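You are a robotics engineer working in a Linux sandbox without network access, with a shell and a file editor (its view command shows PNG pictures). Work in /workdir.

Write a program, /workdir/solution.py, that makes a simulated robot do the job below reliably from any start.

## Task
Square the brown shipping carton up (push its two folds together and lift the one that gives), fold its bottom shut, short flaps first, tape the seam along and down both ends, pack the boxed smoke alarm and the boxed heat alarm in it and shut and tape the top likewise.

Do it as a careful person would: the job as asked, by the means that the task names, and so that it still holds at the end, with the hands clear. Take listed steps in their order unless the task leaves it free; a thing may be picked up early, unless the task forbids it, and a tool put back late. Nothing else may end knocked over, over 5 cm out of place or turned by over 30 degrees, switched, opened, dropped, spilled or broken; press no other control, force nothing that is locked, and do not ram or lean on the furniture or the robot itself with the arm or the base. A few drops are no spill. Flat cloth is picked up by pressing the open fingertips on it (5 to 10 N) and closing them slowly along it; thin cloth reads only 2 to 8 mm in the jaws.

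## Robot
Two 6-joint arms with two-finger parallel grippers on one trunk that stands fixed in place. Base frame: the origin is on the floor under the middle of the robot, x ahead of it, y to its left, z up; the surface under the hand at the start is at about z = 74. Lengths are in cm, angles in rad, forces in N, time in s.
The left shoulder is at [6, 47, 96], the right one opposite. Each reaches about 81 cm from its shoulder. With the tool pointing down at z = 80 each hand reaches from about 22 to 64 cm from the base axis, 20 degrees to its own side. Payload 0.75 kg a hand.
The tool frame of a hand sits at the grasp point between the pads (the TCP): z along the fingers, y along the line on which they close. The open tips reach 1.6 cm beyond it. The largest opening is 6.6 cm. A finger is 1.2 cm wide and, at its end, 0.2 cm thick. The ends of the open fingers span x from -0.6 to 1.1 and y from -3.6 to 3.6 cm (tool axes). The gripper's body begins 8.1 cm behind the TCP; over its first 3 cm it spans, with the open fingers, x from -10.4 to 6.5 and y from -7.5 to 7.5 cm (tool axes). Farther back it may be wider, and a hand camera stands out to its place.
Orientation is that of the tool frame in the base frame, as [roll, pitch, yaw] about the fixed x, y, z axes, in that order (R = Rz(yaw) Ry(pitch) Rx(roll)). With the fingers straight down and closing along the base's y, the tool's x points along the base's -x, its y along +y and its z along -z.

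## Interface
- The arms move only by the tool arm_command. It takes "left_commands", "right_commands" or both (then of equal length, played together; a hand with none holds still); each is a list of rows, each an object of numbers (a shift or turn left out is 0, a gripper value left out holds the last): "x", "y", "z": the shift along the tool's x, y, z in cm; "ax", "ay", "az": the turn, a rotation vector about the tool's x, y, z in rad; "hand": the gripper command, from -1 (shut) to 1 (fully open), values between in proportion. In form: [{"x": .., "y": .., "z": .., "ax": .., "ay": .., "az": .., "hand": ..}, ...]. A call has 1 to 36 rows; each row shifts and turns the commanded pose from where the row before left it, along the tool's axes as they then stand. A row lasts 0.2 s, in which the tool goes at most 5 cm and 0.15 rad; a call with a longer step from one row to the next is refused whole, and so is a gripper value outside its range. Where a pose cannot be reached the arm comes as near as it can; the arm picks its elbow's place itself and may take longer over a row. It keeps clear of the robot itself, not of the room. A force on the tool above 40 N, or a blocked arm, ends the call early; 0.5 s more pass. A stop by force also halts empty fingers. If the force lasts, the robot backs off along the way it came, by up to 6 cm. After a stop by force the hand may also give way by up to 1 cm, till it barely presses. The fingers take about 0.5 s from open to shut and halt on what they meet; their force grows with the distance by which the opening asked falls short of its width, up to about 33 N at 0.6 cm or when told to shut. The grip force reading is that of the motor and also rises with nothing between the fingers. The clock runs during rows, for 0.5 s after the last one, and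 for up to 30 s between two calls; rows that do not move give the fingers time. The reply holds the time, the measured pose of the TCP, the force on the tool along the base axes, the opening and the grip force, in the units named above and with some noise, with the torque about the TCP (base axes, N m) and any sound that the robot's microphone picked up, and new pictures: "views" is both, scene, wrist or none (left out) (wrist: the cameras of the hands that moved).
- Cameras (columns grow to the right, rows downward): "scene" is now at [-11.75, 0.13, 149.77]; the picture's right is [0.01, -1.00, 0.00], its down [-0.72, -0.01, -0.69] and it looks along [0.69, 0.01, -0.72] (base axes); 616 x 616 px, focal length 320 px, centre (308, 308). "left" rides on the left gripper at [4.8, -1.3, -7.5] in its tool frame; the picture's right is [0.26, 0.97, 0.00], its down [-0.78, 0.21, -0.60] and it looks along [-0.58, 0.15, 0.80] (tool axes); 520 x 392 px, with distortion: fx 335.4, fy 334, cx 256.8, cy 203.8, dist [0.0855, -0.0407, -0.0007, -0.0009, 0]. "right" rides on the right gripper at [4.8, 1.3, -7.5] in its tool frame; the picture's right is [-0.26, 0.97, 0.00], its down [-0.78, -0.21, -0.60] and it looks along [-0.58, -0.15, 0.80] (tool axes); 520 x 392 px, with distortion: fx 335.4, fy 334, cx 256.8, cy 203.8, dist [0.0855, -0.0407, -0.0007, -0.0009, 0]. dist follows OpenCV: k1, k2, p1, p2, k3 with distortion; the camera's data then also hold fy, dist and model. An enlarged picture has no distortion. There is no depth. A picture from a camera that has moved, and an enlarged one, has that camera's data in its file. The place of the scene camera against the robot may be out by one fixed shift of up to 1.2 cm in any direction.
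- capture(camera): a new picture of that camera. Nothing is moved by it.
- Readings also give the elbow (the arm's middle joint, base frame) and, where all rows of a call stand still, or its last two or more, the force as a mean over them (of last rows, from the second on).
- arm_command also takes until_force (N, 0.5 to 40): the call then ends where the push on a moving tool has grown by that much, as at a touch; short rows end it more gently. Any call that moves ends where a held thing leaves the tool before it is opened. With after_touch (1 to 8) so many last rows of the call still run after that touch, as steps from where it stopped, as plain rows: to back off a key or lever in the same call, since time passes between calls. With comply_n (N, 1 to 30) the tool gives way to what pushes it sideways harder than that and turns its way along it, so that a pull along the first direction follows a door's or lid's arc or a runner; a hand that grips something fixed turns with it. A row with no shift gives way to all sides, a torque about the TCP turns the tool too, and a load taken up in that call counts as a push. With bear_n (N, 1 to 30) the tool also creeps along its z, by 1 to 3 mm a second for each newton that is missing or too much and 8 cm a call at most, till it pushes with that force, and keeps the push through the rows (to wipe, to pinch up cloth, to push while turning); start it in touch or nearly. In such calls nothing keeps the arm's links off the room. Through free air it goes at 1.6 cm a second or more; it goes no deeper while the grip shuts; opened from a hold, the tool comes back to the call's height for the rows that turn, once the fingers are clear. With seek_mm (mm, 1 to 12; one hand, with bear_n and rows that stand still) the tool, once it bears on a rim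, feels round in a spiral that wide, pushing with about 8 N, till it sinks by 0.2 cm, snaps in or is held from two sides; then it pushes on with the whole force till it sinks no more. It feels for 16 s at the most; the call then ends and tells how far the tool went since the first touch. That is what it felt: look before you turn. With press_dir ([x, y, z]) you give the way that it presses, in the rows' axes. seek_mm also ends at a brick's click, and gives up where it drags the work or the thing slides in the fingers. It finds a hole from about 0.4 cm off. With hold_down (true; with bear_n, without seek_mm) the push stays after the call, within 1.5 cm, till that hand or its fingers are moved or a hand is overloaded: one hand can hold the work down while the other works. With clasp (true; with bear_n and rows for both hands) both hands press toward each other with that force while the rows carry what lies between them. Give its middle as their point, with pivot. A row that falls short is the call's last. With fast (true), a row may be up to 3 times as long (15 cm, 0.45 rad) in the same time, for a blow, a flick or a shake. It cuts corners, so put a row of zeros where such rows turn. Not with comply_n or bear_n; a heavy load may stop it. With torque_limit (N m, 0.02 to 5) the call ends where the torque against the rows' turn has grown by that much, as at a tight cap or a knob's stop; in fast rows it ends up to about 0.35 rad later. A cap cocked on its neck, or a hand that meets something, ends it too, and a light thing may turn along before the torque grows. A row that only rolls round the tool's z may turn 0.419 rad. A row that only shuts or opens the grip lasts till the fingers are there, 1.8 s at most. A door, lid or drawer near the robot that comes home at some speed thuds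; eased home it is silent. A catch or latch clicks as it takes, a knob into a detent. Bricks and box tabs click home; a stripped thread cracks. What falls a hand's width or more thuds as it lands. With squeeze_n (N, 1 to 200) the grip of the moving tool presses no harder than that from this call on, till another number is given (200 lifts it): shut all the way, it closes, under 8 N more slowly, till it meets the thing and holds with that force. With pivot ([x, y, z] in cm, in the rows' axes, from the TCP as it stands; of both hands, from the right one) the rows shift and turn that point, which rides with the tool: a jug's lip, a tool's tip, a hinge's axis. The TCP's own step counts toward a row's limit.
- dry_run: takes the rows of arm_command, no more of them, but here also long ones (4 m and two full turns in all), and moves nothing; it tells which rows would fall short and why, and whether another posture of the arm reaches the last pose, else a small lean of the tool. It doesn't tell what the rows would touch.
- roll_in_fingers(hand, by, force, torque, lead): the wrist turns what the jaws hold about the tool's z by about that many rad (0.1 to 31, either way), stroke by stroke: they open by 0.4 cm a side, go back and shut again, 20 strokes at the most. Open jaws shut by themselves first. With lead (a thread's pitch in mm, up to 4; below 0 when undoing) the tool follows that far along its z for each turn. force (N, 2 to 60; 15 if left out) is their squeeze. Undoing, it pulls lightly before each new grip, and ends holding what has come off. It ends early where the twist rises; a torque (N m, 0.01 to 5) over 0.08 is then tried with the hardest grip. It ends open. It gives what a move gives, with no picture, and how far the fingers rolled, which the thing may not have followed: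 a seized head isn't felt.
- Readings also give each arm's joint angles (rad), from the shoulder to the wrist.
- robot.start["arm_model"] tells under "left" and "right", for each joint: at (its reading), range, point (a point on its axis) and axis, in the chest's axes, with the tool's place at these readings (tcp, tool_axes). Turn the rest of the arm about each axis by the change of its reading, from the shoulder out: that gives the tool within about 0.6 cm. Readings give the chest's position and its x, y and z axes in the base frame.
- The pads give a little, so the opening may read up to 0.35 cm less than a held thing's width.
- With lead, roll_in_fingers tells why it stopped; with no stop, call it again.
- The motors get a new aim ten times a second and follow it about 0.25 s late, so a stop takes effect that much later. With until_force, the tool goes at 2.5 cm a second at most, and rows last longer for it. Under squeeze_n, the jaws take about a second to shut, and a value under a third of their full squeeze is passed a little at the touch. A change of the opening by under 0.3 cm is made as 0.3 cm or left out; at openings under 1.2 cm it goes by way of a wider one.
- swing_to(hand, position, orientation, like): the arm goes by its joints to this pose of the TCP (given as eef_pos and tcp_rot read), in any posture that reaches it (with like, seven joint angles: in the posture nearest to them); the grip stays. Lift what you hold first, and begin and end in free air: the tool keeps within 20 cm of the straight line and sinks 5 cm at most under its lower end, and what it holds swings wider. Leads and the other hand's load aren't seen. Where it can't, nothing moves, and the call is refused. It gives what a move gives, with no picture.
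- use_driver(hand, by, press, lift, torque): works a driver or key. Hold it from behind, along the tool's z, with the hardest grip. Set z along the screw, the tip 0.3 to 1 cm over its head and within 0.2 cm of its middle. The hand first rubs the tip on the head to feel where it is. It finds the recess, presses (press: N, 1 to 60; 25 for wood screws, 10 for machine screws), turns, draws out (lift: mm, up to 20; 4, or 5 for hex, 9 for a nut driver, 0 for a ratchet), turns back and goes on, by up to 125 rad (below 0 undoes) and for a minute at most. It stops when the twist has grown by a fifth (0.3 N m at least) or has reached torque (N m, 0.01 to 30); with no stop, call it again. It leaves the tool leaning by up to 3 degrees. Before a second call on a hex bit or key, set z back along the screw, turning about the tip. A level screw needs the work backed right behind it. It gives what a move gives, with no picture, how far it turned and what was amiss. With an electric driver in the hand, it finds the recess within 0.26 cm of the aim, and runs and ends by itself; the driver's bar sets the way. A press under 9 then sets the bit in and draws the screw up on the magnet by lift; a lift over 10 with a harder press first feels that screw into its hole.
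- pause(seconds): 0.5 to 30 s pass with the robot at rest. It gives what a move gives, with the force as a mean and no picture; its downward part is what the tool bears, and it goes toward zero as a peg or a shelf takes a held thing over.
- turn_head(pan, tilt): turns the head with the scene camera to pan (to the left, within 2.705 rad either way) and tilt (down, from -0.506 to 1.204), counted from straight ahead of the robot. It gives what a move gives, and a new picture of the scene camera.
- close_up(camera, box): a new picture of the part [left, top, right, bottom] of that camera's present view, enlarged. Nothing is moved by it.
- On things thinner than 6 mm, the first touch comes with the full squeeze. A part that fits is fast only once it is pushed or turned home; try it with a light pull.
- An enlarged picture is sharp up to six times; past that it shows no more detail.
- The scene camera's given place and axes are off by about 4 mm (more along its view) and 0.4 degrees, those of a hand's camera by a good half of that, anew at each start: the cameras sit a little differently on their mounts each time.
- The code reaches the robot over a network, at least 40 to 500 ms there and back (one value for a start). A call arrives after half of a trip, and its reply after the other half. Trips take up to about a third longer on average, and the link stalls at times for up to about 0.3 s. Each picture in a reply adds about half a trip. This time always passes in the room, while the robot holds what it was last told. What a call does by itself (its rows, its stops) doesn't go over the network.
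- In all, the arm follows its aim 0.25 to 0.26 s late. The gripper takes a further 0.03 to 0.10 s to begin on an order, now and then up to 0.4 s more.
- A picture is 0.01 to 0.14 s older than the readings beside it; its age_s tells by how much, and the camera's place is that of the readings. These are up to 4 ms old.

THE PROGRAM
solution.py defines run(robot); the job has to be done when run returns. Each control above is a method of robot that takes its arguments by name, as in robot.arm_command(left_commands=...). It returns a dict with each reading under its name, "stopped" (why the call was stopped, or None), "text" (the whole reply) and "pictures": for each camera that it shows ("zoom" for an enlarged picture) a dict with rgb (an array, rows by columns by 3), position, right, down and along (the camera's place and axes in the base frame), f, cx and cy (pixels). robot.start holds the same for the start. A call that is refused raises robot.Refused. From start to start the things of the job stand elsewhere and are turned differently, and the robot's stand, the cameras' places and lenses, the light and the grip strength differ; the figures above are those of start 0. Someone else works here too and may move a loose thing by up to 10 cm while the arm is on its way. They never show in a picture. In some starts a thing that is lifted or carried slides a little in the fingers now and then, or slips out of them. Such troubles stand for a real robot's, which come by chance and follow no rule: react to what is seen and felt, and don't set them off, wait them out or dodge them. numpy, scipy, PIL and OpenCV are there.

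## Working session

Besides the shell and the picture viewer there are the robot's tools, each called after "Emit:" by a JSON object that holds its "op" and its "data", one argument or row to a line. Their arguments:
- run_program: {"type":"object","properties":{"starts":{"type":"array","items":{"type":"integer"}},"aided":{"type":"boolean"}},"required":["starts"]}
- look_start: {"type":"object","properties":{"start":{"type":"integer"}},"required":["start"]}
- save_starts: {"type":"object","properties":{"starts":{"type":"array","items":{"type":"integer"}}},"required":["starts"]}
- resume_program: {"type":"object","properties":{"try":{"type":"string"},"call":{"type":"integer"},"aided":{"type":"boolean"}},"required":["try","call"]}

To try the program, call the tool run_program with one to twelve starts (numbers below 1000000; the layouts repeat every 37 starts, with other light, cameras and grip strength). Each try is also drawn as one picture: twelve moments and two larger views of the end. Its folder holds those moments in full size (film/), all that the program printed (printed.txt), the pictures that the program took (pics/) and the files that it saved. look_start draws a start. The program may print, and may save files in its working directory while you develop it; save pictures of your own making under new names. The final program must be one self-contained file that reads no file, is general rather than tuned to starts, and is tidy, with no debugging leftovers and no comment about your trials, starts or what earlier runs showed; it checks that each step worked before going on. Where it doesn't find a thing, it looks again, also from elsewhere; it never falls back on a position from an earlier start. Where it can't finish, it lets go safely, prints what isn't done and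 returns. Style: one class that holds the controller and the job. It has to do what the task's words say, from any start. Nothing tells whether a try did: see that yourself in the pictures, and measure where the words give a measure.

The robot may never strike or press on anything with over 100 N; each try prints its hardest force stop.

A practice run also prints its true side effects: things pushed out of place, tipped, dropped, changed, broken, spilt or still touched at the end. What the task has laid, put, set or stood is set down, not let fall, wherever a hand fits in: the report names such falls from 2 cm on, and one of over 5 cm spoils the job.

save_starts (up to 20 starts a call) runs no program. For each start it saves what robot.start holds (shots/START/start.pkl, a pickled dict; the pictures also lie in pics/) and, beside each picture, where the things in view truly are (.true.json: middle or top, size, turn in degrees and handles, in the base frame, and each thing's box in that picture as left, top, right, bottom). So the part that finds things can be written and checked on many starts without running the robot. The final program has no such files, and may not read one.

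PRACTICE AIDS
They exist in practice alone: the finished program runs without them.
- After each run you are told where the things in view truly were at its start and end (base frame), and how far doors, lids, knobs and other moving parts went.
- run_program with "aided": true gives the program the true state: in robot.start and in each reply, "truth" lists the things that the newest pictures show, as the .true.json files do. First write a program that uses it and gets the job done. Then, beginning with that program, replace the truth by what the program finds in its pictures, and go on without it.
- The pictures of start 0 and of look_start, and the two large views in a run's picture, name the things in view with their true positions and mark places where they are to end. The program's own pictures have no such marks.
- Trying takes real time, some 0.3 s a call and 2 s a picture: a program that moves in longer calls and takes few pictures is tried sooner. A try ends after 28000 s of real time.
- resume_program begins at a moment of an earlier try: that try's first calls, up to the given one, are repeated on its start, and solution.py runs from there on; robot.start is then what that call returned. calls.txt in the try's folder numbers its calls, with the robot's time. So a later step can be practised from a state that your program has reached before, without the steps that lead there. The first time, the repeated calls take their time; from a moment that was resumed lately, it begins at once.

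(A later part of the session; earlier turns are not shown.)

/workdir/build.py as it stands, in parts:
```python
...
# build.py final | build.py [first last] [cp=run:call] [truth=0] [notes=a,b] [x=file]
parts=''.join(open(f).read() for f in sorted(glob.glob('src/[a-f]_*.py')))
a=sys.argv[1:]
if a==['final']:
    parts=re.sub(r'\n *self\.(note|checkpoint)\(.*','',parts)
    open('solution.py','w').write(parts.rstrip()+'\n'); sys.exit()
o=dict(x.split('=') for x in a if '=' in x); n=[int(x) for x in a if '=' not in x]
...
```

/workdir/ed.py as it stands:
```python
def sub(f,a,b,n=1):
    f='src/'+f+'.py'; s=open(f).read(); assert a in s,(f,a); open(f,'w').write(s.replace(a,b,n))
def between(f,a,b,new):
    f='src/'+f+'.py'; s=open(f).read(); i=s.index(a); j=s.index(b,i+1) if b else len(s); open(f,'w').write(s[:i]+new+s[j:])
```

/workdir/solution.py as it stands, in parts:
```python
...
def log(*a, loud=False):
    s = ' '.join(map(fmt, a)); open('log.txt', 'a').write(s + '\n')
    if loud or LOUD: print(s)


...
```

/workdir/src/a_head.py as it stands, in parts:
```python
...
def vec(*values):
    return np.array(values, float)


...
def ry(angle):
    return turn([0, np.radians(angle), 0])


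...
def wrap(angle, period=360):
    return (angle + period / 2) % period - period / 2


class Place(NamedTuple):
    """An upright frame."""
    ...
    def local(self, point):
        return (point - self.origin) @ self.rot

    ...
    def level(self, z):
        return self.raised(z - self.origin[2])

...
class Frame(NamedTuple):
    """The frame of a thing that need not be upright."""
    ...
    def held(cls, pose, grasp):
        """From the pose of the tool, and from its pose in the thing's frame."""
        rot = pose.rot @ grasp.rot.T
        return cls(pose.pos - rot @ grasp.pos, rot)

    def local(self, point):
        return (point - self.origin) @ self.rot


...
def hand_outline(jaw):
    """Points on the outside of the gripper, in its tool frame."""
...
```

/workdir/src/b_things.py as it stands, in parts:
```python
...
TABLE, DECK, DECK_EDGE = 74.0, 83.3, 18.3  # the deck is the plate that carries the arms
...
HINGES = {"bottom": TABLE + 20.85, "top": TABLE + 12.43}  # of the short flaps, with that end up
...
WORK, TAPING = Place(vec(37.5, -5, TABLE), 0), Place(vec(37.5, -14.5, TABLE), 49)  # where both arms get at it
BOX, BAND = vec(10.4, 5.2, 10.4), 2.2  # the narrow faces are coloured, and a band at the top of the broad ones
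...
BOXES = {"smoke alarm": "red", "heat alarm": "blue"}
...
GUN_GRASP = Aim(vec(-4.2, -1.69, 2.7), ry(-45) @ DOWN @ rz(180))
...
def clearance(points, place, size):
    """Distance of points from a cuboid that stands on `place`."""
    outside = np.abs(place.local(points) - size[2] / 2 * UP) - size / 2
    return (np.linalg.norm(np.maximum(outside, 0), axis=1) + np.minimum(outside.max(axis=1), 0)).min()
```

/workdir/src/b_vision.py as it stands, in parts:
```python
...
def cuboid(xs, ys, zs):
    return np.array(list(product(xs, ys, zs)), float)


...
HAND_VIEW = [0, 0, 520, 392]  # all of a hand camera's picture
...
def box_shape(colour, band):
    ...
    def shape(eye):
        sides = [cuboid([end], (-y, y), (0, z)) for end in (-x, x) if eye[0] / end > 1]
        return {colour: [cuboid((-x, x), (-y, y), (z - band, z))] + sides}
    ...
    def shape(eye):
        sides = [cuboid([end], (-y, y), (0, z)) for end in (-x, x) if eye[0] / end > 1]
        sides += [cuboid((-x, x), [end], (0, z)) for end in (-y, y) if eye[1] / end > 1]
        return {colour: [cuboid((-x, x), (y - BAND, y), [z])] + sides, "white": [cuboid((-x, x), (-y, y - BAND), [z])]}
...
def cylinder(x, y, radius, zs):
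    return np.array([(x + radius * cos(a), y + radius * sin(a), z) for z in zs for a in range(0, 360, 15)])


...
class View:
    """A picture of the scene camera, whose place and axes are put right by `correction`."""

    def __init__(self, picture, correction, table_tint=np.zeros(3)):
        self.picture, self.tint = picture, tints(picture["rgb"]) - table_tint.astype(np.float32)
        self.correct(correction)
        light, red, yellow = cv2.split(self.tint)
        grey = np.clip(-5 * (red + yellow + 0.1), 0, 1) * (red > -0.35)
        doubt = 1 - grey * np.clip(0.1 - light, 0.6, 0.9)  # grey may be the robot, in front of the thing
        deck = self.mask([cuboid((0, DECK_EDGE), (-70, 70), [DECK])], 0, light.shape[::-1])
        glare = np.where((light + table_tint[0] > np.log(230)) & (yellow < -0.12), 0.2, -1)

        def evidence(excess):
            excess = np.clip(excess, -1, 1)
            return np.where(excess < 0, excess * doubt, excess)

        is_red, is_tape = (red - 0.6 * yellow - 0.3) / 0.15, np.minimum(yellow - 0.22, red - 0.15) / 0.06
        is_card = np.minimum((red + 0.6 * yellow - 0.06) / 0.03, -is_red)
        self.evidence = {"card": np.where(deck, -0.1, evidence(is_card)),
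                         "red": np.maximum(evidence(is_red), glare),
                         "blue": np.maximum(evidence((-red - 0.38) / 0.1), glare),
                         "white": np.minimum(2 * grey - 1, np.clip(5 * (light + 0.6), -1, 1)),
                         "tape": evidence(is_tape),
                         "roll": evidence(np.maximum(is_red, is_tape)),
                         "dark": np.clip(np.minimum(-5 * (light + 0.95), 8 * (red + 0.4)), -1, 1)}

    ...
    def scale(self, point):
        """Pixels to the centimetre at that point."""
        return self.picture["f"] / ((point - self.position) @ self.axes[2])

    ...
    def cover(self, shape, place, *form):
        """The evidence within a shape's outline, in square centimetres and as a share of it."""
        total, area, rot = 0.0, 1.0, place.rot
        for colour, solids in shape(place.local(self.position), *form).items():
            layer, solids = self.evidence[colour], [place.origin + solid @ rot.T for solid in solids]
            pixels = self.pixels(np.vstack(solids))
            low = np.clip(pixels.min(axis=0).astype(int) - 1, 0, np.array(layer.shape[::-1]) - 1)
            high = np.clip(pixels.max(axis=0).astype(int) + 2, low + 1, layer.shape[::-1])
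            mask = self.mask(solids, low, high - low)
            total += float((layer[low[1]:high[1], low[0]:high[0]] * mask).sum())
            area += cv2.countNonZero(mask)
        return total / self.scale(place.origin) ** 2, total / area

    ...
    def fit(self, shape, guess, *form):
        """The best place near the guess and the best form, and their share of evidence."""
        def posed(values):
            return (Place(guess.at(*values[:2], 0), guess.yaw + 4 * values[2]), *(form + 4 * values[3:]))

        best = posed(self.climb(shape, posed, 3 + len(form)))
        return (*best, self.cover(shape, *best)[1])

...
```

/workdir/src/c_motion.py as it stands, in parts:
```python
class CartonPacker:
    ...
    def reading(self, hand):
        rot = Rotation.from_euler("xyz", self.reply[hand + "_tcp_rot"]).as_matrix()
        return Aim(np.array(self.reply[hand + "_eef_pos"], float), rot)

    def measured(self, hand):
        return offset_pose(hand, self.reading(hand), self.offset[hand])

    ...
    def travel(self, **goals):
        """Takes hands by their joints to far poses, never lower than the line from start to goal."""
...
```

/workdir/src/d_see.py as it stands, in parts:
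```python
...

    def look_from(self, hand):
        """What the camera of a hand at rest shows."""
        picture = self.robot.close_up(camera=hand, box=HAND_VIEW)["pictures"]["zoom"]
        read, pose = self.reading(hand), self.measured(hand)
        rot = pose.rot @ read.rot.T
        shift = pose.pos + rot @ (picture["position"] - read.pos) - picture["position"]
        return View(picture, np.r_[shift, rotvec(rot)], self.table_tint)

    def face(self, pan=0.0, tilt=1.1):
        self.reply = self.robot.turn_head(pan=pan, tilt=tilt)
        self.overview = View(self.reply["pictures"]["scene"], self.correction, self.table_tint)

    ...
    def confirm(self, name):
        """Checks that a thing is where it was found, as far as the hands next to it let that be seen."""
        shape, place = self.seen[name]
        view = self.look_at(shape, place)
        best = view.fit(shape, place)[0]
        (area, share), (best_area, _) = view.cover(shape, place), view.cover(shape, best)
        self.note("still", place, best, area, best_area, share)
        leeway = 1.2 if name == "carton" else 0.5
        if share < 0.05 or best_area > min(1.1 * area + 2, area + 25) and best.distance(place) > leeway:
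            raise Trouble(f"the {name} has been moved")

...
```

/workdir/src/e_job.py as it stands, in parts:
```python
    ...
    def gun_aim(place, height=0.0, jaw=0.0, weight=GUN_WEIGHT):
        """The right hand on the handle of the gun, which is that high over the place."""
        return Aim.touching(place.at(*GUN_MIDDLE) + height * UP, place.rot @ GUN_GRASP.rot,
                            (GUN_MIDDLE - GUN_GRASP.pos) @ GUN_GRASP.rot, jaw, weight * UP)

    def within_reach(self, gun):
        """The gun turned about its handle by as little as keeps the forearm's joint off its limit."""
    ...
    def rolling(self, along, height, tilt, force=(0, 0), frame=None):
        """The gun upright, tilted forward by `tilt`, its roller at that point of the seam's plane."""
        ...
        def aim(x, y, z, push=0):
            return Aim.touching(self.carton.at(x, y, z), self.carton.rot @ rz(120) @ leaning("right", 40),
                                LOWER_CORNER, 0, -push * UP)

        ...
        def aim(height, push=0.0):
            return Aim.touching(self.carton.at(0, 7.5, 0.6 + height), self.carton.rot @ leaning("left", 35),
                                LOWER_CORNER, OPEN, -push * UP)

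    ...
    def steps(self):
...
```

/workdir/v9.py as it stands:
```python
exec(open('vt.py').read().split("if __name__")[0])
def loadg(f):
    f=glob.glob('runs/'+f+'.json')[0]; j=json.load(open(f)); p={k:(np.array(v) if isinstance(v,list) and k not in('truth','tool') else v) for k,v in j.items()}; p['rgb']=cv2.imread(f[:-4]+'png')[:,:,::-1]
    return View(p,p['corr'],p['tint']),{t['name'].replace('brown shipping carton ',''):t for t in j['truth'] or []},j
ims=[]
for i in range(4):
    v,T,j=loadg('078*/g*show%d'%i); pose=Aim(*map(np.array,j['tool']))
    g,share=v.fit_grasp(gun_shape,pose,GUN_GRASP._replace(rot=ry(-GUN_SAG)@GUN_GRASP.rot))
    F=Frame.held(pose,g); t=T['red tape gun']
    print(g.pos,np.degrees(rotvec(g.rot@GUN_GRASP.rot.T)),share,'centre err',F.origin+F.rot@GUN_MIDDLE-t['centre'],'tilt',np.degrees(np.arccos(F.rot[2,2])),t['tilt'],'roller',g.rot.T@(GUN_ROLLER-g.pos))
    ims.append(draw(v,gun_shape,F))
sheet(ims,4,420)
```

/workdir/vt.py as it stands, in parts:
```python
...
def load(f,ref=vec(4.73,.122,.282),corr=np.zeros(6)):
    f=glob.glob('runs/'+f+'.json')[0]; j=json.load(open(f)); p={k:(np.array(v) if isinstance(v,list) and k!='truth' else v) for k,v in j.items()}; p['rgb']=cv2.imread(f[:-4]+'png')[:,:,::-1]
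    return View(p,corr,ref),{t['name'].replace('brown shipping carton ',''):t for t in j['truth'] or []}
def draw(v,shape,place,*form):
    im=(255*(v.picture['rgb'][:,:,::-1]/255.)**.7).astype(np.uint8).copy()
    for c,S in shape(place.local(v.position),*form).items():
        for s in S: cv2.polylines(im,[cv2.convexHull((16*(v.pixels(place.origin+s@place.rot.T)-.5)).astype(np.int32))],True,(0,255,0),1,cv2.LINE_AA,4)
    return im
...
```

Emit:
{"op": "run_program", "data": {
  "starts": [32,36,33,35],
  "aided": true
}}

```text
start 32: the program ran to its end; ended at 213 s after 125 calls; force stops 0; side effects: sh smoke is still touched; sh heat is still touched; picture: runs/118_start32/film.png
truly, at the start (base frame, cm): boxed smoke alarm middle [32.1, 10.6, 79.2], turned -107.0 degrees; brown shipping carton inside top [33.0, -14.2, 82.8], turned -93.0 degrees; boxed heat alarm middle [51.2, 16.9, 79.2], turned 48.0 degrees; brown shipping carton left wall middle [38.8, -11.0, 74.9], turned to 2.0 degrees (shut 90.0, open 0.0); brown shipping carton back wall middle [37.8, -31.4, 75.2], turned to 178.0 degrees (shut 90.0, open 0.0); brown shipping carton front bottom flap middle [28.0, -13.9, 74.2], turned to 0.0 degrees (shut 90.0, open 0.0); brown shipping carton left bottom flap middle [28.6, -10.5, 74.9], turned to 0.0 degrees (shut 90.0, open 0.0); brown shipping carton back bottom flap middle [27.2, -30.9, 75.2], turned to 0.0 degrees (shut 90.0, open 0.0); brown shipping carton front top flap middle [49.3, -15.0, 74.2], turned to 0.0 degrees (shut 90.0, open 0.0); brown shipping carton left top flap middle [49.1, -11.5, 74.9], turned to 0.0 degrees (shut 90.0, open 0.0); brown shipping carton back top flap middle [48.4, -32.0, 75.2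], turned to 0.0 degrees (shut 90.0, open 0.0); carton leaflet middle [72.0, -21.6, 87.3], turned -76.0 degrees; red tape gun middle [42.4, -53.8, 76.9], turned 5.0 degrees
truly, at the end (base frame, cm): boxed smoke alarm middle [-5.7, -3.7, 88.5], turned 88.0 degrees; brown shipping carton inside top [33.0, -14.2, 82.8], turned -93.0 degrees; boxed heat alarm middle [7.1, -3.2, 88.5], turned 94.0 degrees; brown shipping carton back bottom flap middle [27.2, -30.9, 75.2], turned to 0.0 degrees (shut 90.0, open 0.0); brown shipping carton back wall middle [37.8, -31.4, 75.2], turned to 178.0 degrees (shut 90.0, open 0.0); red tape gun middle [42.4, -53.8, 76.9], turned 5.0 degrees; brown shipping carton back top flap middle [48.4, -32.0, 75.2], turned to 0.0 degrees (shut 90.0, open 0.0)
truly, parts that move: brown shipping carton left wall turns from 90 (shut) to 0 (open) degrees: 2 at the start, 2 to 2 on the way, 2 at the end; brown shipping carton back wall turns from 90 (shut) to 0 (open) degrees: 178 at the start, 178 to 178 on the way, 178 at the end; brown shipping carton front bottom flap turns from 90 (shut) to 0 (open) degrees: 0 at the start, 0 to 0 on the way, 0 at the end; brown shipping carton left bottom flap turns from 90 (shut) to 0 (open) degrees: 0 at the start, 0 to 0 on the way, 0 at the end; brown shipping carton back bottom flap turns from 90 (shut) to 0 (open) degrees: 0 at the start, 0 to 0 on the way, 0 at the end; brown shipping carton front top flap turns from 90 (shut) to 0 (open) degrees: 0 at the start, 0 to 0 on the way, 0 at the end; brown shipping carton left top flap turns from 90 (shut) to 0 (open) degrees: 0 at the start, 0 to 0 on the way, 0 at the end; brown shipping carton back top flap turns from 90 (shut) to 0 (open) degrees: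 0 at the start, 0 to 0 on the way, 0 at the end
left smoke alarm 9 [-0.2  1.5  0. ] -2.51 0.88
left smoke alarm 6 [-0.   1.2  0. ] -2.72 0.87
   moved [-0.04 -0.22  0.  ] -1.00
right heat alarm 9 [6.62 0.3  0.  ] 0.53 0.59
right heat alarm 6 [5.49 0.5  0.  ] 1.51 0.67
   moved [0.02 0.3  0.  ] 0.00
right smoke alarm 9 [3.44 0.65 0.  ] 1.51 0.71
right smoke alarm 6 [3.43 0.73 0.  ] 1.39 0.73
   moved [0.09 0.4  0.  ] 2.00

start 36: the program ran to its end; ended at 185 s after 124 calls; force stops 0; side effects: sh smoke is still touched; sh heat is still touched; picture: runs/118_start36/film.png
truly, at the start (base frame, cm): brown shipping carton middle [41.4, -2.9, 74.2], turned -81.0 degrees; boxed smoke alarm middle [34.7, 19.5, 79.2], turned 150.0 degrees; brown shipping carton inside top [35.7, -3.8, 82.8], turned -81.0 degrees; boxed heat alarm middle [57.3, 16.9, 79.2], turned 160.0 degrees; brown shipping carton left bottom flap middle [30.7, -1.1, 74.9], turned to 0.0 degrees (shut 90.0, open 0.0); brown shipping carton front bottom flap middle [30.9, -4.6, 74.2], turned to 0.0 degrees (shut 90.0, open 0.0); brown shipping carton back bottom flap middle [33.5, -21.4, 75.2], turned to 0.0 degrees (shut 90.0, open 0.0); brown shipping carton left wall middle [40.8, 0.5, 74.9], turned to 2.0 degrees (shut 90.0, open 0.0); brown shipping carton back wall middle [44.0, -19.7, 75.2], turned to 178.0 degrees (shut 90.0, open 0.0); brown shipping carton left top flap middle [50.9, 2.1, 74.9], turned to 0.0 degrees (shut 90.0, open 0.0); brown shipping carton front top flap middle [51.9, -1.3, 74.2], turned to 0.0 degrees (shut 90.0, open 0.0); brown shipping carton back top flap middle [54.5, -18.1, 75.2], turned to 0.0 degrees (shut 90.0, open 0.0)
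truly, at the end (base frame, cm): boxed smoke alarm middle [-6.3, -2.9, 88.5], turned 91.0 degrees; brown shipping carton inside top [35.7, -3.8, 82.8], turned -81.0 degrees; boxed heat alarm middle [6.8, -2.7, 88.5], turned 90.0 degrees; brown shipping carton right bottom flap middle [34.4, -24.8, 74.5], turned to -0.0 degrees (shut 90.0, open 0.0); brown shipping carton back bottom flap middle [33.5, -21.4, 75.2], turned to 0.0 degrees (shut 90.0, open 0.0); red tape gun middle [47.4, -53.8, 76.9], turned 5.0 degrees; brown shipping carton right wall middle [44.5, -23.2, 74.5], turned to 2.0 degrees (shut 90.0, open 0.0); brown shipping carton back wall middle [44.0, -19.7, 75.2], turned to 178.0 degrees (shut 90.0, open 0.0)
truly, parts that move: brown shipping carton left bottom flap turns from 90 (shut) to 0 (open) degrees: 0 at the start, 0 to 0 on the way, 0 at the end; brown shipping carton front bottom flap turns from 90 (shut) to 0 (open) degrees: 0 at the start, 0 to 0 on the way, 0 at the end; brown shipping carton back bottom flap turns from 90 (shut) to 0 (open) degrees: 0 at the start, 0 to 0 on the way, 0 at the end; brown shipping carton left wall turns from 90 (shut) to 0 (open) degrees: 2 at the start, 2 to 2 on the way, 2 at the end; brown shipping carton back wall turns from 90 (shut) to 0 (open) degrees: 178 at the start, 178 to 178 on the way, 178 at the end; brown shipping carton left top flap turns from 90 (shut) to 0 (open) degrees: 0 at the start, 0 to 0 on the way, 0 at the end; brown shipping carton front top flap turns from 90 (shut) to 0 (open) degrees: 0 at the start, 0 to 0 on the way, 0 at the end; brown shipping carton back top flap turns from 90 (shut) to 0 (open) degrees: 0 at the start, 0 to 0 on the way, 0 at the end
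left smoke alarm 9 [0.59 0.18 0.  ] -2.99 0.87
left smoke alarm 6 [0.42 0.19 0.  ] -3.18 0.88
   moved [0. 0. 0.] 0.00
right heat alarm 9 [6.01 0.44 0.  ] -1.97 0.39
right heat alarm 6 [4.84 0.28 0.  ] -2.85 0.53
   moved [0. 0. 0.] 0.00
right smoke alarm 9 [3.98 0.46 0.  ] -2.38 0.62
right smoke alarm 6 [3.28 0.39 0.  ] -3.23 0.67
   moved [0. 0. 0.] 0.00

start 33: the program ran to its end; ended at 168 s after 122 calls; force stops 0; side effects: sh smoke is still touched; sh heat is still touched; picture: runs/118_start33/film.png
truly, at the start (base frame, cm): boxed smoke alarm middle [56.2, 16.9, 79.2], turned 121.0 degrees; brown shipping carton inside top [33.3, -10.5, 82.8], turned -90.0 degrees; boxed heat alarm middle [31.6, 8.6, 79.2], turned -70.0 degrees; brown shipping carton left bottom flap middle [28.8, -7.0, 74.9], turned to 0.0 degrees (shut 90.0, open 0.0); brown shipping carton front bottom flap middle [28.4, -10.5, 74.2], turned to 0.0 degrees (shut 90.0, open 0.0); brown shipping carton left wall middle [39.0, -7.0, 74.9], turned to 2.0 degrees (shut 90.0, open 0.0); brown shipping carton back bottom flap middle [28.4, -27.5, 75.2], turned to 0.0 degrees (shut 90.0, open 0.0); brown shipping carton back wall middle [39.0, -27.5, 75.2], turned to 178.0 degrees (shut 90.0, open 0.0); brown shipping carton left top flap middle [49.2, -7.0, 74.9], turned to 0.0 degrees (shut 90.0, open 0.0); brown shipping carton front top flap middle [49.6, -10.5, 74.2], turned to 0.0 degrees (shut 90.0, open 0.0); brown shipping carton back top flap middle [49.6, -27.5, 75.2], turned to 0.0 degrees (shut 90.0, open 0.0)
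truly, at the end (base frame, cm): boxed smoke alarm middle [6.6, -3.3, 88.5], turned 92.0 degrees; brown shipping carton inside top [33.3, -10.5, 82.8], turned -90.0 degrees; boxed heat alarm middle [-6.3, -3.1, 88.5], turned -90.0 degrees; brown shipping carton back bottom flap middle [28.4, -27.5, 75.2], turned to 0.0 degrees (shut 90.0, open 0.0); brown shipping carton right wall middle [39.0, -31.0, 74.5], turned to 2.0 degrees (shut 90.0, open 0.0); brown shipping carton back wall middle [39.0, -27.5, 75.2], turned to 178.0 degrees (shut 90.0, open 0.0); red tape gun middle [42.4, -53.8, 76.9], turned 5.0 degrees; brown shipping carton right top flap middle [49.2, -31.0, 74.5], turned to -0.0 degrees (shut 90.0, open 0.0); brown shipping carton back top flap middle [49.6, -27.5, 75.2], turned to 0.0 degrees (shut 90.0, open 0.0)
truly, parts that move: brown shipping carton left bottom flap turns from 90 (shut) to 0 (open) degrees: 0 at the start, 0 to 0 on the way, 0 at the end; brown shipping carton front bottom flap turns from 90 (shut) to 0 (open) degrees: 0 at the start, 0 to 0 on the way, 0 at the end; brown shipping carton left wall turns from 90 (shut) to 0 (open) degrees: 2 at the start, 2 to 2 on the way, 2 at the end; brown shipping carton back bottom flap turns from 90 (shut) to 0 (open) degrees: 0 at the start, 0 to 0 on the way, 0 at the end; brown shipping carton back wall turns from 90 (shut) to 0 (open) degrees: 178 at the start, 178 to 178 on the way, 178 at the end; brown shipping carton left top flap turns from 90 (shut) to 0 (open) degrees: 0 at the start, 0 to 0 on the way, 0 at the end; brown shipping carton front top flap turns from 90 (shut) to 0 (open) degrees: 0 at the start, 0 to 0 on the way, 0 at the end; brown shipping carton back top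 flap turns from 90 (shut) to 0 (open) degrees: 0 at the start, 0 to 0 on the way, 0 at the end
left heat alarm 9 [ 0.44 -0.17  0.  ] 5.52 0.59
left heat alarm 6 [ 0.48 -0.19  0.  ] 5.87 0.68
   moved [ 0.03 -0.22  0.  ] 0.00
right smoke alarm 9 [ 6.51 -2.29  0.  ] -7.22 0.57
right smoke alarm 6 [ 4.73 -1.27  0.  ] -2.31 0.69
   moved [0.01 0.2  0.  ] 0.00
right heat alarm 9 [ 2.7  -2.08  0.  ] 0.28 0.70
right heat alarm 6 [ 2.74 -1.5   0.  ] 0.35 0.74
   moved [0.01 0.3  0.  ] 2.00

start 35: the program ran to its end; ended at 183 s after 128 calls; force stops 0; side effects: sh smoke is still touched; sh heat is still touched; picture: runs/118_start35/film.png
truly, at the start (base frame, cm): brown shipping carton middle [43.2, -9.6, 74.2], turned -118.0 degrees; boxed smoke alarm middle [51.1, 11.1, 79.2], turned 46.0 degrees; brown shipping carton inside top [38.1, -6.9, 82.8], turned -118.0 degrees; boxed heat alarm middle [39.3, 25.1, 79.2], turned -82.0 degrees; brown shipping carton front bottom flap middle [33.7, -4.6, 74.2], turned to 0.0 degrees (shut 90.0, open 0.0); brown shipping carton left bottom flap middle [35.7, -1.7, 74.9], turned to 0.0 degrees (shut 90.0, open 0.0); brown shipping carton left wall middle [44.8, -6.5, 74.9], turned to 2.0 degrees (shut 90.0, open 0.0); brown shipping carton back bottom flap middle [25.8, -19.7, 75.2], turned to 0.0 degrees (shut 90.0, open 0.0); brown shipping carton back wall middle [35.2, -24.6, 75.2], turned to 178.0 degrees (shut 90.0, open 0.0); brown shipping carton left top flap middle [53.9, -11.2, 74.9], turned to 0.0 degrees (shut 90.0, open 0.0); brown shipping carton front top flap middle [52.6, -14.5, 74.2], turned to 0.0 degrees (shut 90.0, open 0.0); brown shipping carton back top flap middle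 [44.7, -29.6, 75.2], turned to 0.0 degrees (shut 90.0, open 0.0); carton leaflet middle [73.0, -7.0, 87.3], turned -85.0 degrees
truly, at the end (base frame, cm): brown shipping carton middle [43.2, -9.6, 74.2], turned -118.0 degrees; boxed smoke alarm middle [7.0, -3.3, 88.5], turned 92.0 degrees; brown shipping carton inside top [38.1, -6.9, 82.8], turned -118.0 degrees; boxed heat alarm middle [-6.1, -2.6, 88.5], turned 90.0 degrees; red tape gun middle [42.4, -48.8, 76.9], turned 5.0 degrees; brown shipping carton right wall middle [33.6, -27.7, 74.5], turned to 2.0 degrees (shut 90.0, open 0.0); brown shipping carton back wall middle [35.2, -24.6, 75.2], turned to 178.0 degrees (shut 90.0, open 0.0); brown shipping carton right top flap middle [42.7, -32.5, 74.5], turned to -0.0 degrees (shut 90.0, open 0.0); brown shipping carton back top flap middle [44.7, -29.6, 75.2], turned to 0.0 degrees (shut 90.0, open 0.0); brown shipping carton back bottom flap middle [25.8, -19.7, 75.2], turned to 0.0 degrees (shut 90.0, open 0.0)
truly, parts that move: brown shipping carton front bottom flap turns from 90 (shut) to 0 (open) degrees: 0 at the start, 0 to 0 on the way, 0 at the end; brown shipping carton left bottom flap turns from 90 (shut) to 0 (open) degrees: 0 at the start, 0 to 0 on the way, 0 at the end; brown shipping carton left wall turns from 90 (shut) to 0 (open) degrees: 2 at the start, 2 to 2 on the way, 2 at the end; brown shipping carton back bottom flap turns from 90 (shut) to 0 (open) degrees: 0 at the start, 0 to 0 on the way, 0 at the end; brown shipping carton back wall turns from 90 (shut) to 0 (open) degrees: 178 at the start, 178 to 178 on the way, 178 at the end; brown shipping carton left top flap turns from 90 (shut) to 0 (open) degrees: 0 at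 the start, 0 to 0 on the way, 0 at the end; brown shipping carton front top flap turns from 90 (shut) to 0 (open) degrees: 0 at the start, 0 to 0 on the way, 0 at the end; brown shipping carton back top flap turns from 90 (shut) to 0 (open) degrees: 0 at the start, 0 to 0 on the way, 0 at the end
left heat alarm 9 [-0.35  2.48  0.  ] -0.43 0.81
left heat alarm 6 [-0.41  2.01  0.  ] -1.03 0.82
   moved [0. 0. 0.] 0.00
right smoke alarm 9 [7.08 1.56 0.  ] 1.86 0.56
right smoke alarm 6 [5.55 1.25 0.  ] 2.76 0.69
   moved [0. 0. 0.] 0.00
right heat alarm 9 [3.91 1.69 0.  ] 2.36 0.63
right heat alarm 6 [3.43 1.35 0.  ] 1.97 0.69
   moved [0.1 0.3 0. ] 0.00
```

```bash
cd /workdir && cat > v21.py <<'E'
exec(open('v9.py').read().split('ims=[]')[0])
def loadw(f):
    v,T,j=loadg(f[5:-5]); v.position=np.array(j['pos']); v.axes=np.array(j['axes']); return v,T,j
if __name__=='__main__':
  ims=[]
  for f in sorted(glob.glob('runs/118_*/g*wrist*6.json')):
    v,T,j=loadw(f); c='red' if 'smoke' in f else 'blue'; P=Place(np.array(j['place'][:3]),j['place'][3]); im=draw(v,box_shape(c,BAND),P); ims.append(im)
  print(im.shape,j['f'],j['cx'],j['cy'])
  ims=[cv2.resize(i,(500,377)) for i in ims]; cv2.imwrite('m.png',np.vstack([np.hstack(ims[i:i+3]) for i in range(0,12,3)]))
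E
python3 v21.py
```

```text
(392, 520, 3) 341.5 256.4 203.0
```

View /workdir/m.png

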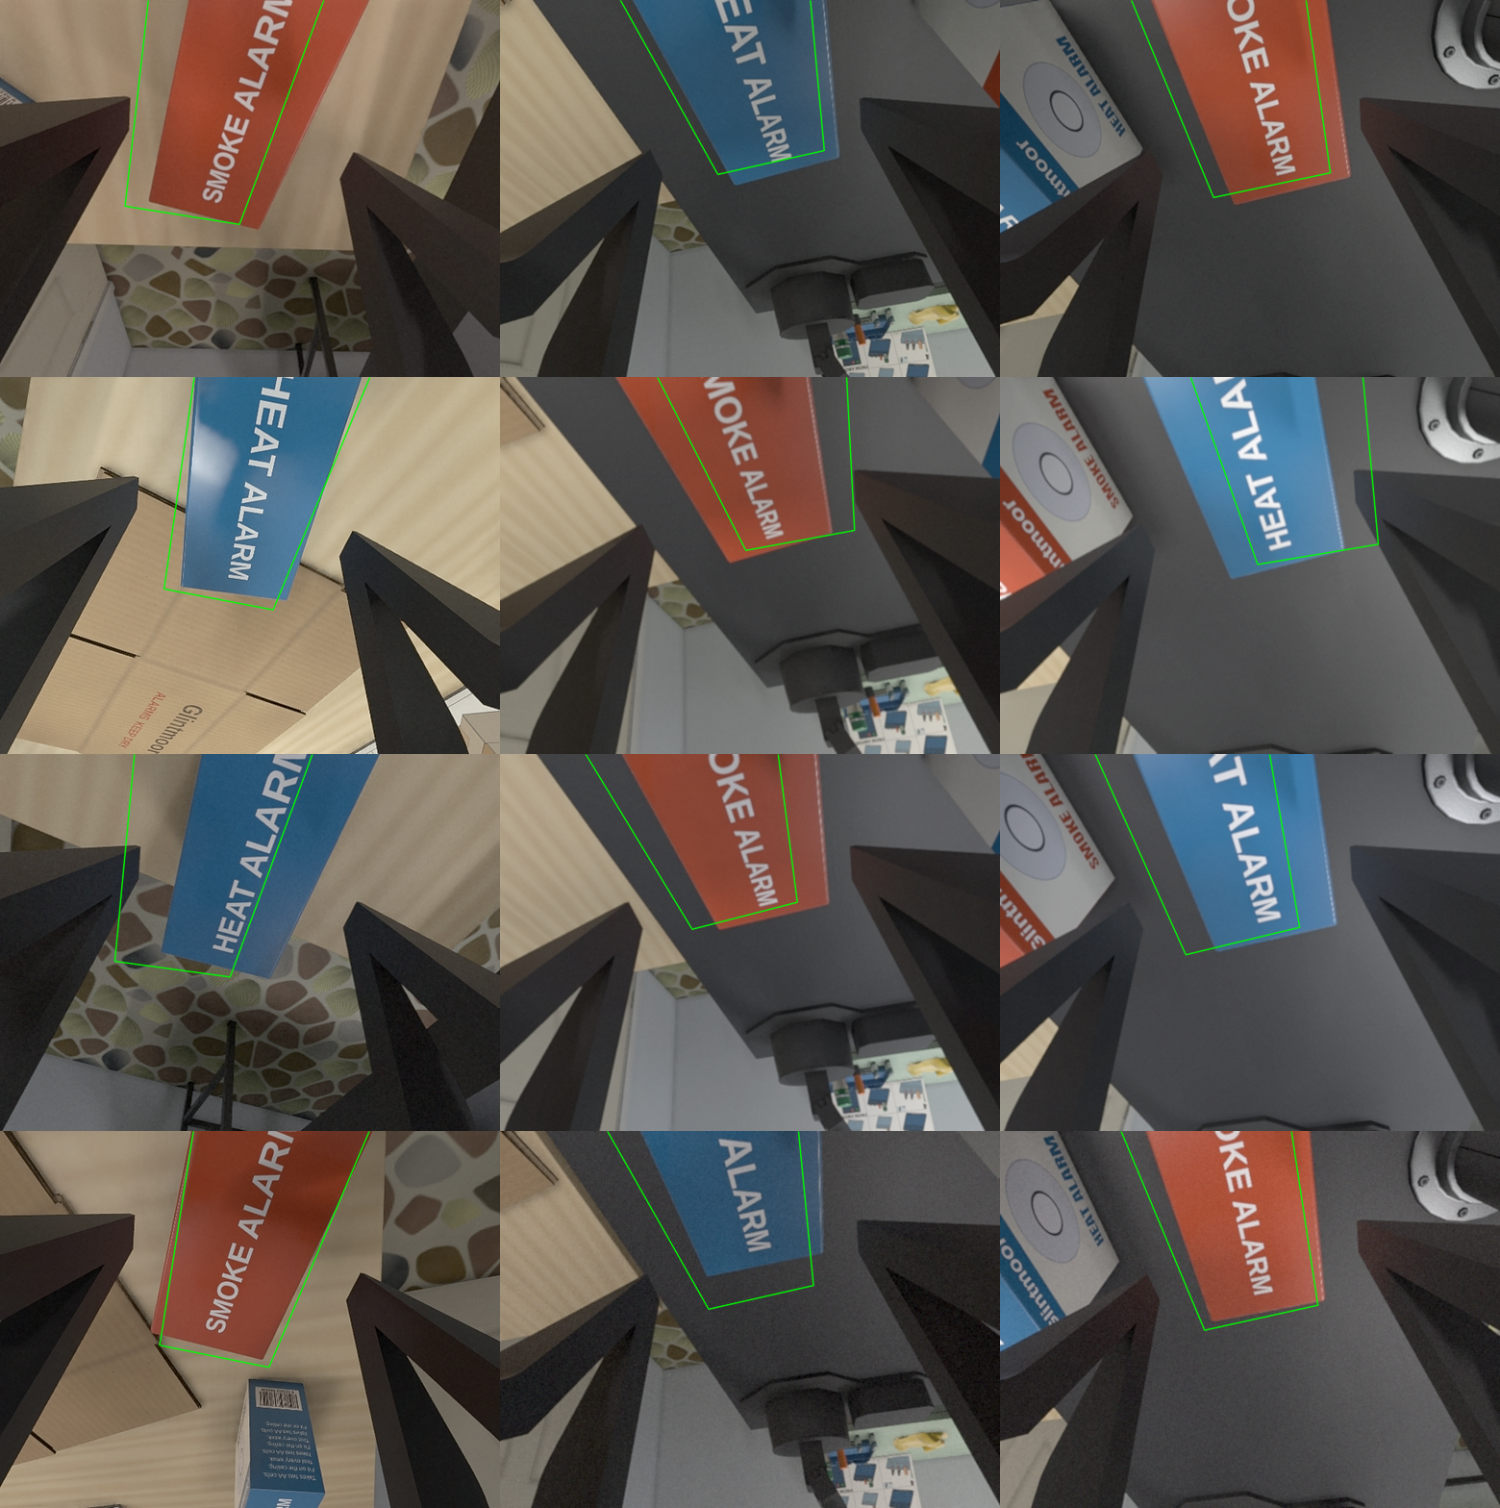

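```bash
cd /workdir && python3 - <<'E'
import sys; sys.path.insert(0,'/workdir')
from ed import *
between('d_see','    def look_from(','    def face(','''    def look_from(self, hand):
        """What the camera of a hand at rest shows."""
        picture = self.robot.close_up(camera=hand, box=HAND_VIEW)["pictures"]["zoom"]
        read, pose = self.reading(hand), self.measured(hand)
        rot = pose.rot @ read.rot.T
        placed = {axis: rot @ picture[axis] for axis in ("right", "down", "along")}
        placed["position"] = pose.pos + rot @ (picture["position"] - read.pos)
        return View({**picture, **placed}, np.zeros(6), self.table_tint)

''')
sub('b_vision','''        return total / self.scale(place.origin) ** 2, total / area''','''        return total * ((self.position[2] - TABLE) / self.picture["f"]) ** 2, total / area''')
sub('b_vision','''in square centimetres and as a share of it.''','''roughly in square centimetres and as a share of it.''')
sub('b_vision','''"""A picture of the scene camera, whose place''','''"""A picture from a camera whose place''')
sub('d_see','min(1.1 * area + 2, area + 25)','min(1.1 * area + 1.5, area + 18)')
E
cat > v21.py <<'E'
exec(open('v9.py').read().split('ims=[]')[0])
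def loadw(f):
    v,T,j=loadg(f[5:-5]); A=np.array([j[a] for a in('right','down','along')]); rot=np.array(j['axes'])@A.T
    v.position=np.array(j['pos']); v.axes=A@rot.T; return v,T,j
if __name__=='__main__':
  ims=[]
  for f in sorted(glob.glob('runs/118_*/g*wrist*.json')):
    v,T,j=loadw(f); c='red' if 'smoke' in f else 'blue'; P=Place(np.array(j['place'][:3]),j['place'][3]); p,sh=v.fit(box_shape(c,BAND),P)
    print(f[9:],P.local(p.origin)[:2],'%.1f %.2f'%(p.yaw-P.yaw,sh))
    if f.endswith('6.json'): ims.append(draw(v,box_shape(c,BAND),p))
  ims=[cv2.resize(i,(300,226)) for i in ims]; cv2.imwrite('m.png',np.vstack([np.hstack(ims[i:i+6]) for i in range(0,12,6)]))
E
python3 v21.py
python3 - <<'E'
import cv2,numpy as np,json
im=cv2.imread('/workdir/runs/116_start36/g292_heat_alarm.png')[:,:,::-1]; s=im.shape[0]/380; j=json.load(open('/workdir/runs/116_start36/g292_heat_alarm.json')); print(im.shape,j['tint'])
for x,y in((170,170),(240,210),(280,215),(300,215),(313,220),(200,255),(100,200),(200,70),(240,370)): print(x,y,im[int(y*s)-2:int(y*s)+3,int(x*s)-2:int(x*s)+3].mean((0,1)).round())
E
```

```text
start32/g036_wrist_smoke_alarm_9.json [ 0.3  -0.24] -3.8 0.89
start32/g040_wrist_smoke_alarm_6.json [ 0.37 -0.26] -3.8 0.89
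start32/g096_wrist_heat_alarm_9.json [0.99 0.58] 2.1 0.83
start32/g101_wrist_heat_alarm_6.json [1.14 0.65] 2.5 0.82
start32/g114_wrist_smoke_alarm_9.json [0.61 0.83] 1.9 0.88
start32/g119_wrist_smoke_alarm_6.json [0.56 0.84] 2.0 0.89
start33/g035_wrist_heat_alarm_9.json [ 0.39 -0.19] 5.3 0.59
start33/g037_wrist_heat_alarm_6.json [ 0.44 -0.2 ] 5.7 0.69
start33/g100_wrist_smoke_alarm_9.json [0.61 0.22] 2.9 0.85
start33/g102_wrist_smoke_alarm_6.json [0.67 0.36] 2.9 0.85
start33/g113_wrist_heat_alarm_9.json [0.42 0.48] 2.8 0.86
start33/g116_wrist_heat_alarm_6.json [0.4  0.52] 2.5 0.87
start35/g038_wrist_heat_alarm_9.json [-0.47  0.05] -2.9 0.82
start35/g040_wrist_heat_alarm_6.json [-0.51  0.03] -2.7 0.80
start35/g104_wrist_smoke_alarm_9.json [0.29 0.28] 2.3 0.87
start35/g108_wrist_smoke_alarm_6.json [0.52 0.31] 2.1 0.87
start35/g119_wrist_heat_alarm_9.json [0.09 0.31] 1.5 0.85
start35/g122_wrist_heat_alarm_6.json [0.17 0.27] 1.1 0.86
start36/g036_wrist_smoke_alarm_9.json [0.41 0.26] -3.3 0.88
start36/g040_wrist_smoke_alarm_6.json [0.3  0.25] -3.5 0.88
start36/g099_wrist_heat_alarm_9.json [-2.08  0.58] -2.0 0.79
start36/g101_wrist_heat_alarm_6.json [-2.11  0.58] -2.3 0.80
start36/g113_wrist_smoke_alarm_9.json [-0.17  0.36] -2.5 0.87
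start36/g118_wrist_smoke_alarm_6.json [-0.25  0.35] -2.6 0.86
(616, 616, 3) [5.153304100036621, 0.143937349319458, 0.24582958221435547]
170 170 [ 40.  77. 112.]
240 210 [ 72.  96. 127.]
280 215 [117. 132. 154.]
300 215 [147. 155. 174.]
313 220 [156. 164. 181.]
200 255 [86. 84. 81.]
100 200 [36. 37. 38.]
200 70 [105.  88.  66.]
240 370 [138.  65.  54.]
```

```bash
cd /workdir && python3 - <<'E'
import sys; sys.path.insert(0,'/workdir')
from ed import *
sub('b_vision','glare = np.where((light + table_tint[0] > np.log(230)) & (yellow < -0.12), 0.2, -1)','glare = np.where(yellow < -0.12, np.interp(light, [-1.2, -0.3, 0.2], [-1, 0, 0.2]), -1)')
E
cat > v22.py <<'E'
exec(open('v9.py').read().split('ims=[]')[0])
import collections
out=collections.defaultdict(list)
fs=sorted(glob.glob('runs/11[68]_*/g*_alarm.json')+glob.glob('runs/10[26]_*/g*_alarm.json'))
for f in fs[int(sys.argv[1])::2]:
    v,T,j=loadg(f[5:-5]); n='smoke alarm' if 'smoke' in f else 'heat alarm'; t=T.get('boxed '+n)
    if not t or t.get('tilt',0)>5: continue
    P=Place(np.array(j['place'][:3]),j['place'][3]); p,sh=v.fit(box_shape(BOXES[n],BAND),P)
    out[f.split('/')[1]].append((f,P.origin[:2]-t['centre'][:2],p.origin[:2]-t['centre'][:2],wrap(P.yaw-t['yaw'],180),wrap(p.yaw-t['yaw'],180),sh))
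A=[]
for k,L in out.items():
    m=np.median([x[1] for x in L],axis=0)
    for f,a,b,ya,yb,sh in L:
        A.append((np.linalg.norm(a-m),np.linalg.norm(b-m),abs(ya),abs(yb),sh))
        if max(A[-1][:2])>0.7 or abs(yb)>3.5 or sh<0.45: print(f[5:],a-m,b-m,'%.1f %.1f %.2f'%(ya,yb,sh))
print(len(A),np.mean(A,axis=0),np.max(A,axis=0))
E
(python3 v22.py 0 > o0.txt & python3 v22.py 1 > o1.txt; wait); cat o0.txt o1.txt
```

```text
102_start9/g031_heat_alarm.json [-0.53  0.  ] [-0.61 -0.06] 0.9 1.0 0.44
102_start9/g050_heat_alarm.json [-0.48 -0.03] [-0.62 -0.05] 0.4 1.0 0.44
106_start17/g031_heat_alarm.json [-0.5   0.15] [-0.66  0.1 ] 0.4 0.0 0.43
116_start31/g029_smoke_alarm.json [ 0.34 -0.54] [ 0.36 -0.77] -3.0 -0.7 0.76
116_start33/g029_smoke_alarm.json [-0.54 -0.36] [-0.69 -0.37] -2.6 -1.9 0.69
116_start33/g045_smoke_alarm.json [-0.57 -0.36] [-0.7  -0.37] -2.5 -1.5 0.69
116_start36/g296_heat_alarm.json [-0.    1.81] [-0.02  0.01] 0.2 0.1 0.57
118_start36/g090_heat_alarm.json [0.11 1.77] [ 0.11 -0.16] 0.0 0.1 0.58
118_start36/g094_heat_alarm.json [0.13 1.75] [ 0.11 -0.16] -0.2 0.2 0.58
165 [0.18 0.17 0.55 0.54 0.76] [1.81 0.85 2.97 2.21 0.93]
102_start1/g067_heat_alarm.json [0.01 1.91] [ 0.01 -0.3 ] 0.2 -0.2 0.63
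102_start1/g274_heat_alarm.json [-0.01  1.89] [-0.01 -0.29] 0.2 0.1 0.63
116_start28/g031_heat_alarm.json [ 1.23 -0.19] [ 1.31 -0.17] -2.0 -0.7 0.46
116_start31/g050_heat_alarm.json [ 0.14 -0.64] [ 0.12 -0.7 ] -1.3 -0.7 0.50
116_start36/g073_heat_alarm.json [0.03 1.36] [ 0.03 -0.14] 0.0 0.0 0.58
116_start36/g292_heat_alarm.json [-0.    1.45] [ 0.   -0.15] -0.0 0.3 0.57
163 [0.19 0.17 0.54 0.56 0.77] [1.91 1.32 2.9  2.87 0.93]
```

```bash
cd /workdir && cat fake.py | head -40; cat > k11.py <<'E'
import glob,re,sys
src=''.join(open(f).read() for f in sorted(glob.glob('src/[a-f]_*.py'))); exec(re.sub(r'\n *self\.(note|checkpoint)\(.*','',src))
np.set_printoptions(precision=1,suppress=True,linewidth=170)
class J(CartonPacker):
    def __init__(s): s.aim={}; s.gun_grasp=GUN_GRASP._replace(rot=ry(-5)@GUN_GRASP.rot); s.steps_=[]
    def play(s,steps): s.steps_=steps['right']; s.aim['right']=s.steps_[-1]
j=J()
P=np.vstack([cylinder(3.8,.92,5.35,(0,5.9)),cylinder(14.3,-5.15,1.3,(0,5.9)),cylinder(13.2,-2.5,1.5,(0,5.9)),cuboid((-15.35,-2),(-3,-.5),(1,4.7))])
def pts(a): F=Frame.held(a,j.gun_grasp); return F.origin+P@F.rot.T
for gx,gy in((42.4,-43.8),(47.4,-53.8),(42.4,-63.8),(37.4,-53.8)):
  place=j.within_reach(Place(vec(gx,gy,TABLE),5))
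  for H in(8,12,16,30):
    j.carton=TAPING.level(HINGES['bottom']); out=[]
    for a,b in((j.gun_aim(place,H),j.rolling(0,0,0,frame=Place(vec(38,-40,TABLE+14),51))),(j.rolling(0,8,30),j.gun_aim(place,H))):
        j.aim['right']=a; j.travel(right=b); S=j.steps_
        low=np.array([pts(s)[:,2].min()-TABLE for s in S]); cl=min(clearance(np.vstack([pts(s),s.pos+hand_outline(2)@s.rot.T]),TAPING,vec(17.7,24.7,21.5)) for s in S)
        allp=np.vstack([pts(s) for s in S])
        out.append('n %d low %s carton %.1f xmax %.0f ymin %.0f'%(len(S),low[::len(S)//6],cl,allp[:,0].max(),allp[:,1].min()))
    print(gx,gy,H,' | '.join(out))
E
python3 k11.py
```

```text
# kinematic stand-in: runs the dev program without physics, reports joint margins and clearances
import sys; exec(open('solution.py').read())
from maps import things
V=len(sys.argv)<3
class Fake:
    Refused=RuntimeError
    def __init__(s):
        s.p={'left':Aim(vec(32,72,105),DOWN),'right':Aim(vec(32,-15,106),DOWN)}; s.w={h:6.6 for h in SIDE}; s.t=0; s.start=s.rep(); s.log=[]
    def rep(s):
        r={'text':'','stopped':None,'time':s.t}
        for h in SIDE:
            a=job.aim[h] if 'job' in globals() and s.t>5 and False else s.p[h]
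            r|={h+'_eef_pos':a.pos,h+'_tcp_rot':Rotation.from_matrix(a.rot).as_euler('xyz'),h+'_gripper_width':s.w[h]}
        return r
    def swing_to(s,hand,position,orientation,like): s.p[hand]=Aim(vec(*position),Rotation.from_euler('xyz',orientation).as_matrix()); return s.rep()
    def pause(s,**k): return s.rep()
    def turn_head(s,**k): return s.rep()
    def arm_command(s,**k):
        s.t+=.7+.2*len(next(iter(k.values()))); return s.rep()
class J(Dev):
    def calibrate(s): pass
    def note(s,*a): pass
    def checkpoint(s,t): s.flush(); s.tag=t
    def flush(s):
        if getattr(s,'st',None) and (V or min(s.st[k][0] for k in s.st if k[0]=='m')<.2): print('%-32s t=%4.0f n=%3d'%(s.tag,s.reply['time'],s.robot.n),' '.join('%s=%.2f@%s'%(k,v[0],v[1]) for k,v in s.st.items() if v[0]<(.3 if k[0]=='m' else 5)))
        s.st={}
    def measured(s,h): return Aim(*s.aim[h][:2]) if h in s.aim else super().measured(h)
    def holds_box(s,h):
        return True
    def touch_down(s,*h): pass
    def holds_gun(s): return True
    def roll(s,*legs,**k):
        super().roll(*legs,**k); a,h,t=legs[-1][:3]
        return vec(1.5 if t==-5 and 1.2<h<1.55 else 0,-1 if t==55 and a>13 else 0)
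    def set_down(s,hand,place,held):
        super().set_down(hand,place,held); s.B[s.cur]=place
    def take_box(s,name,box,hand,rot): s.cur=name; return super().take_box(name,box,hand,rot)
    def play(s,steps,**o):
        who=[f.name+':%d'%f.lineno for f in traceback.extract_stack()[:-1] if f.name not in('move','move_both','travel','go_home','lift','roll','settle','grip')][-1]
        def rec(k,v):
42.4 -43.8 8 n 17 low [ 9.3 12.  13.6 15.1 16.1 16.9 15.  13.2 12.7] carton -3.6 xmax 61 ymin -52 | n 27 low [25.4 19.2 19.2 19.1 17.1 16.1 11.4] carton -5.4 xmax 61 ymin -49
42.4 -43.8 12 n 18 low [12.5 14.5 15.6 16.2 15.5 13.1] carton -3.3 xmax 60 ymin -52 | n 23 low [25.3 19.9 19.5 20.  19.2 17.8 16.5 13. ] carton -4.7 xmax 60 ymin -49
42.4 -43.8 16 n 25 low [15.3 15.9 15.8 15.8 15.  13.7 12.7] carton -2.5 xmax 59 ymin -53 | n 21 low [25.4 20.2 19.5 19.6 19.5 18.4 16.8] carton -3.1 xmax 59 ymin -49
42.4 -43.8 30 n 31 low [28.4 26.3 23.9 21.5 18.4 15.5 12.7] carton -0.3 xmax 59 ymin -55 | n 21 low [26.1 23.4 23.9 25.4 27.2 27.9 28.8] carton 1.7 xmax 59 ymin -50
47.4 -53.8 8 n 16 low [ 8.8 10.7 12.1 13.2 14.2 14.7 13.2 12.5] carton -1.8 xmax 66 ymin -60 | n 26 low [25.4 18.6 17.8 17.8 15.6 13.   8.8] carton -5.4 xmax 67 ymin -59
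47.4 -53.8 12 n 19 low [11.9 13.2 13.7 14.3 14.5 13.1 12.7] carton -0.8 xmax 65 ymin -60 | n 26 low [25.6 19.3 18.4 18.5 17.3 15.3 12.2] carton -3.7 xmax 66 ymin -59
47.4 -53.8 16 n 23 low [15.4 15.9 15.9 15.7 15.9 14.9 13.8 12.8] carton -0.1 xmax 64 ymin -61 | n 26 low [25.8 20.1 19.2 19.2 19.1 17.8 15.7] carton -2.5 xmax 65 ymin -59
47.4 -53.8 30 n 29 low [28.5 26.9 24.8 22.9 20.5 17.7 15.1 12.7] carton 2.2 xmax 64 ymin -61 | n 26 low [26.3 22.9 23.6 25.1 27.2 28.1 28.8] carton 1.2 xmax 65 ymin -59
42.4 -63.8 8 n 17 low [ 8.1  9.5 10.4 11.3 12.2 13.1 12.7 12.4 12.7] carton 2.9 xmax 61 ymin -70 | n 32 low [25.9 18.9 16.2 15.3 14.3 11.6  7.8] carton -6.0 xmax 62 ymin -69
42.4 -63.8 12 n 19 low [11.7 12.7 13.3 13.9 13.8 13.1 12.7] carton 3.4 xmax 60 ymin -70 | n 32 low [26.  19.6 17.1 16.4 16.3 14.4 11.5] carton -4.8 xmax 62 ymin -69
42.4 -63.8 16 n 21 low [15.4 15.7 15.6 15.5 15.3 14.1 13.1] carton 3.9 xmax 60 ymin -69 | n 32 low [26.2 20.3 18.2 17.8 18.  17.2 15.2] carton -3.4 xmax 61 ymin -69
42.4 -63.8 30 n 26 low [28.6 26.7 24.4 22.3 19.4 16.3 13.3] carton 5.4 xmax 59 ymin -69 | n 32 low [26.6 23.  22.8 24.2 26.1 27.9 28.5] carton 0.8 xmax 61 ymin -69
37.4 -53.8 8 n 15 low [ 8.7 10.1 11.2 12.2 13.5 13.4 12.6 12.7] carton -1.1 xmax 57 ymin -62 | n 29 low [25.7 19.4 17.5 17.2 16.4 14.2 11.6  6.3] carton -4.4 xmax 57 ymin -59
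37.4 -53.8 12 n 19 low [11.8 13.  13.5 14.1 14.2 13.2 12.7] carton -0.1 xmax 56 ymin -62 | n 29 low [25.8 20.1 17.9 17.5 17.6 16.1 14.1 10.3] carton -4.0 xmax 56 ymin -59
37.4 -53.8 16 n 22 low [15.4 15.7 15.7 15.6 15.7 14.4 13.5 12.7] carton 0.4 xmax 55 ymin -62 | n 29 low [26.  20.8 18.6 18.3 18.5 18.2 16.9 14.3] carton -3.2 xmax 56 ymin -59
37.4 -53.8 30 n 27 low [28.5 26.8 24.6 22.5 19.8 16.8 13.9] carton 3.2 xmax 54 ymin -62 | n 29 low [26.5 23.2 22.9 24.1 25.6 27.4 28.3 28.3] carton 1.0 xmax 55 ymin -59
```

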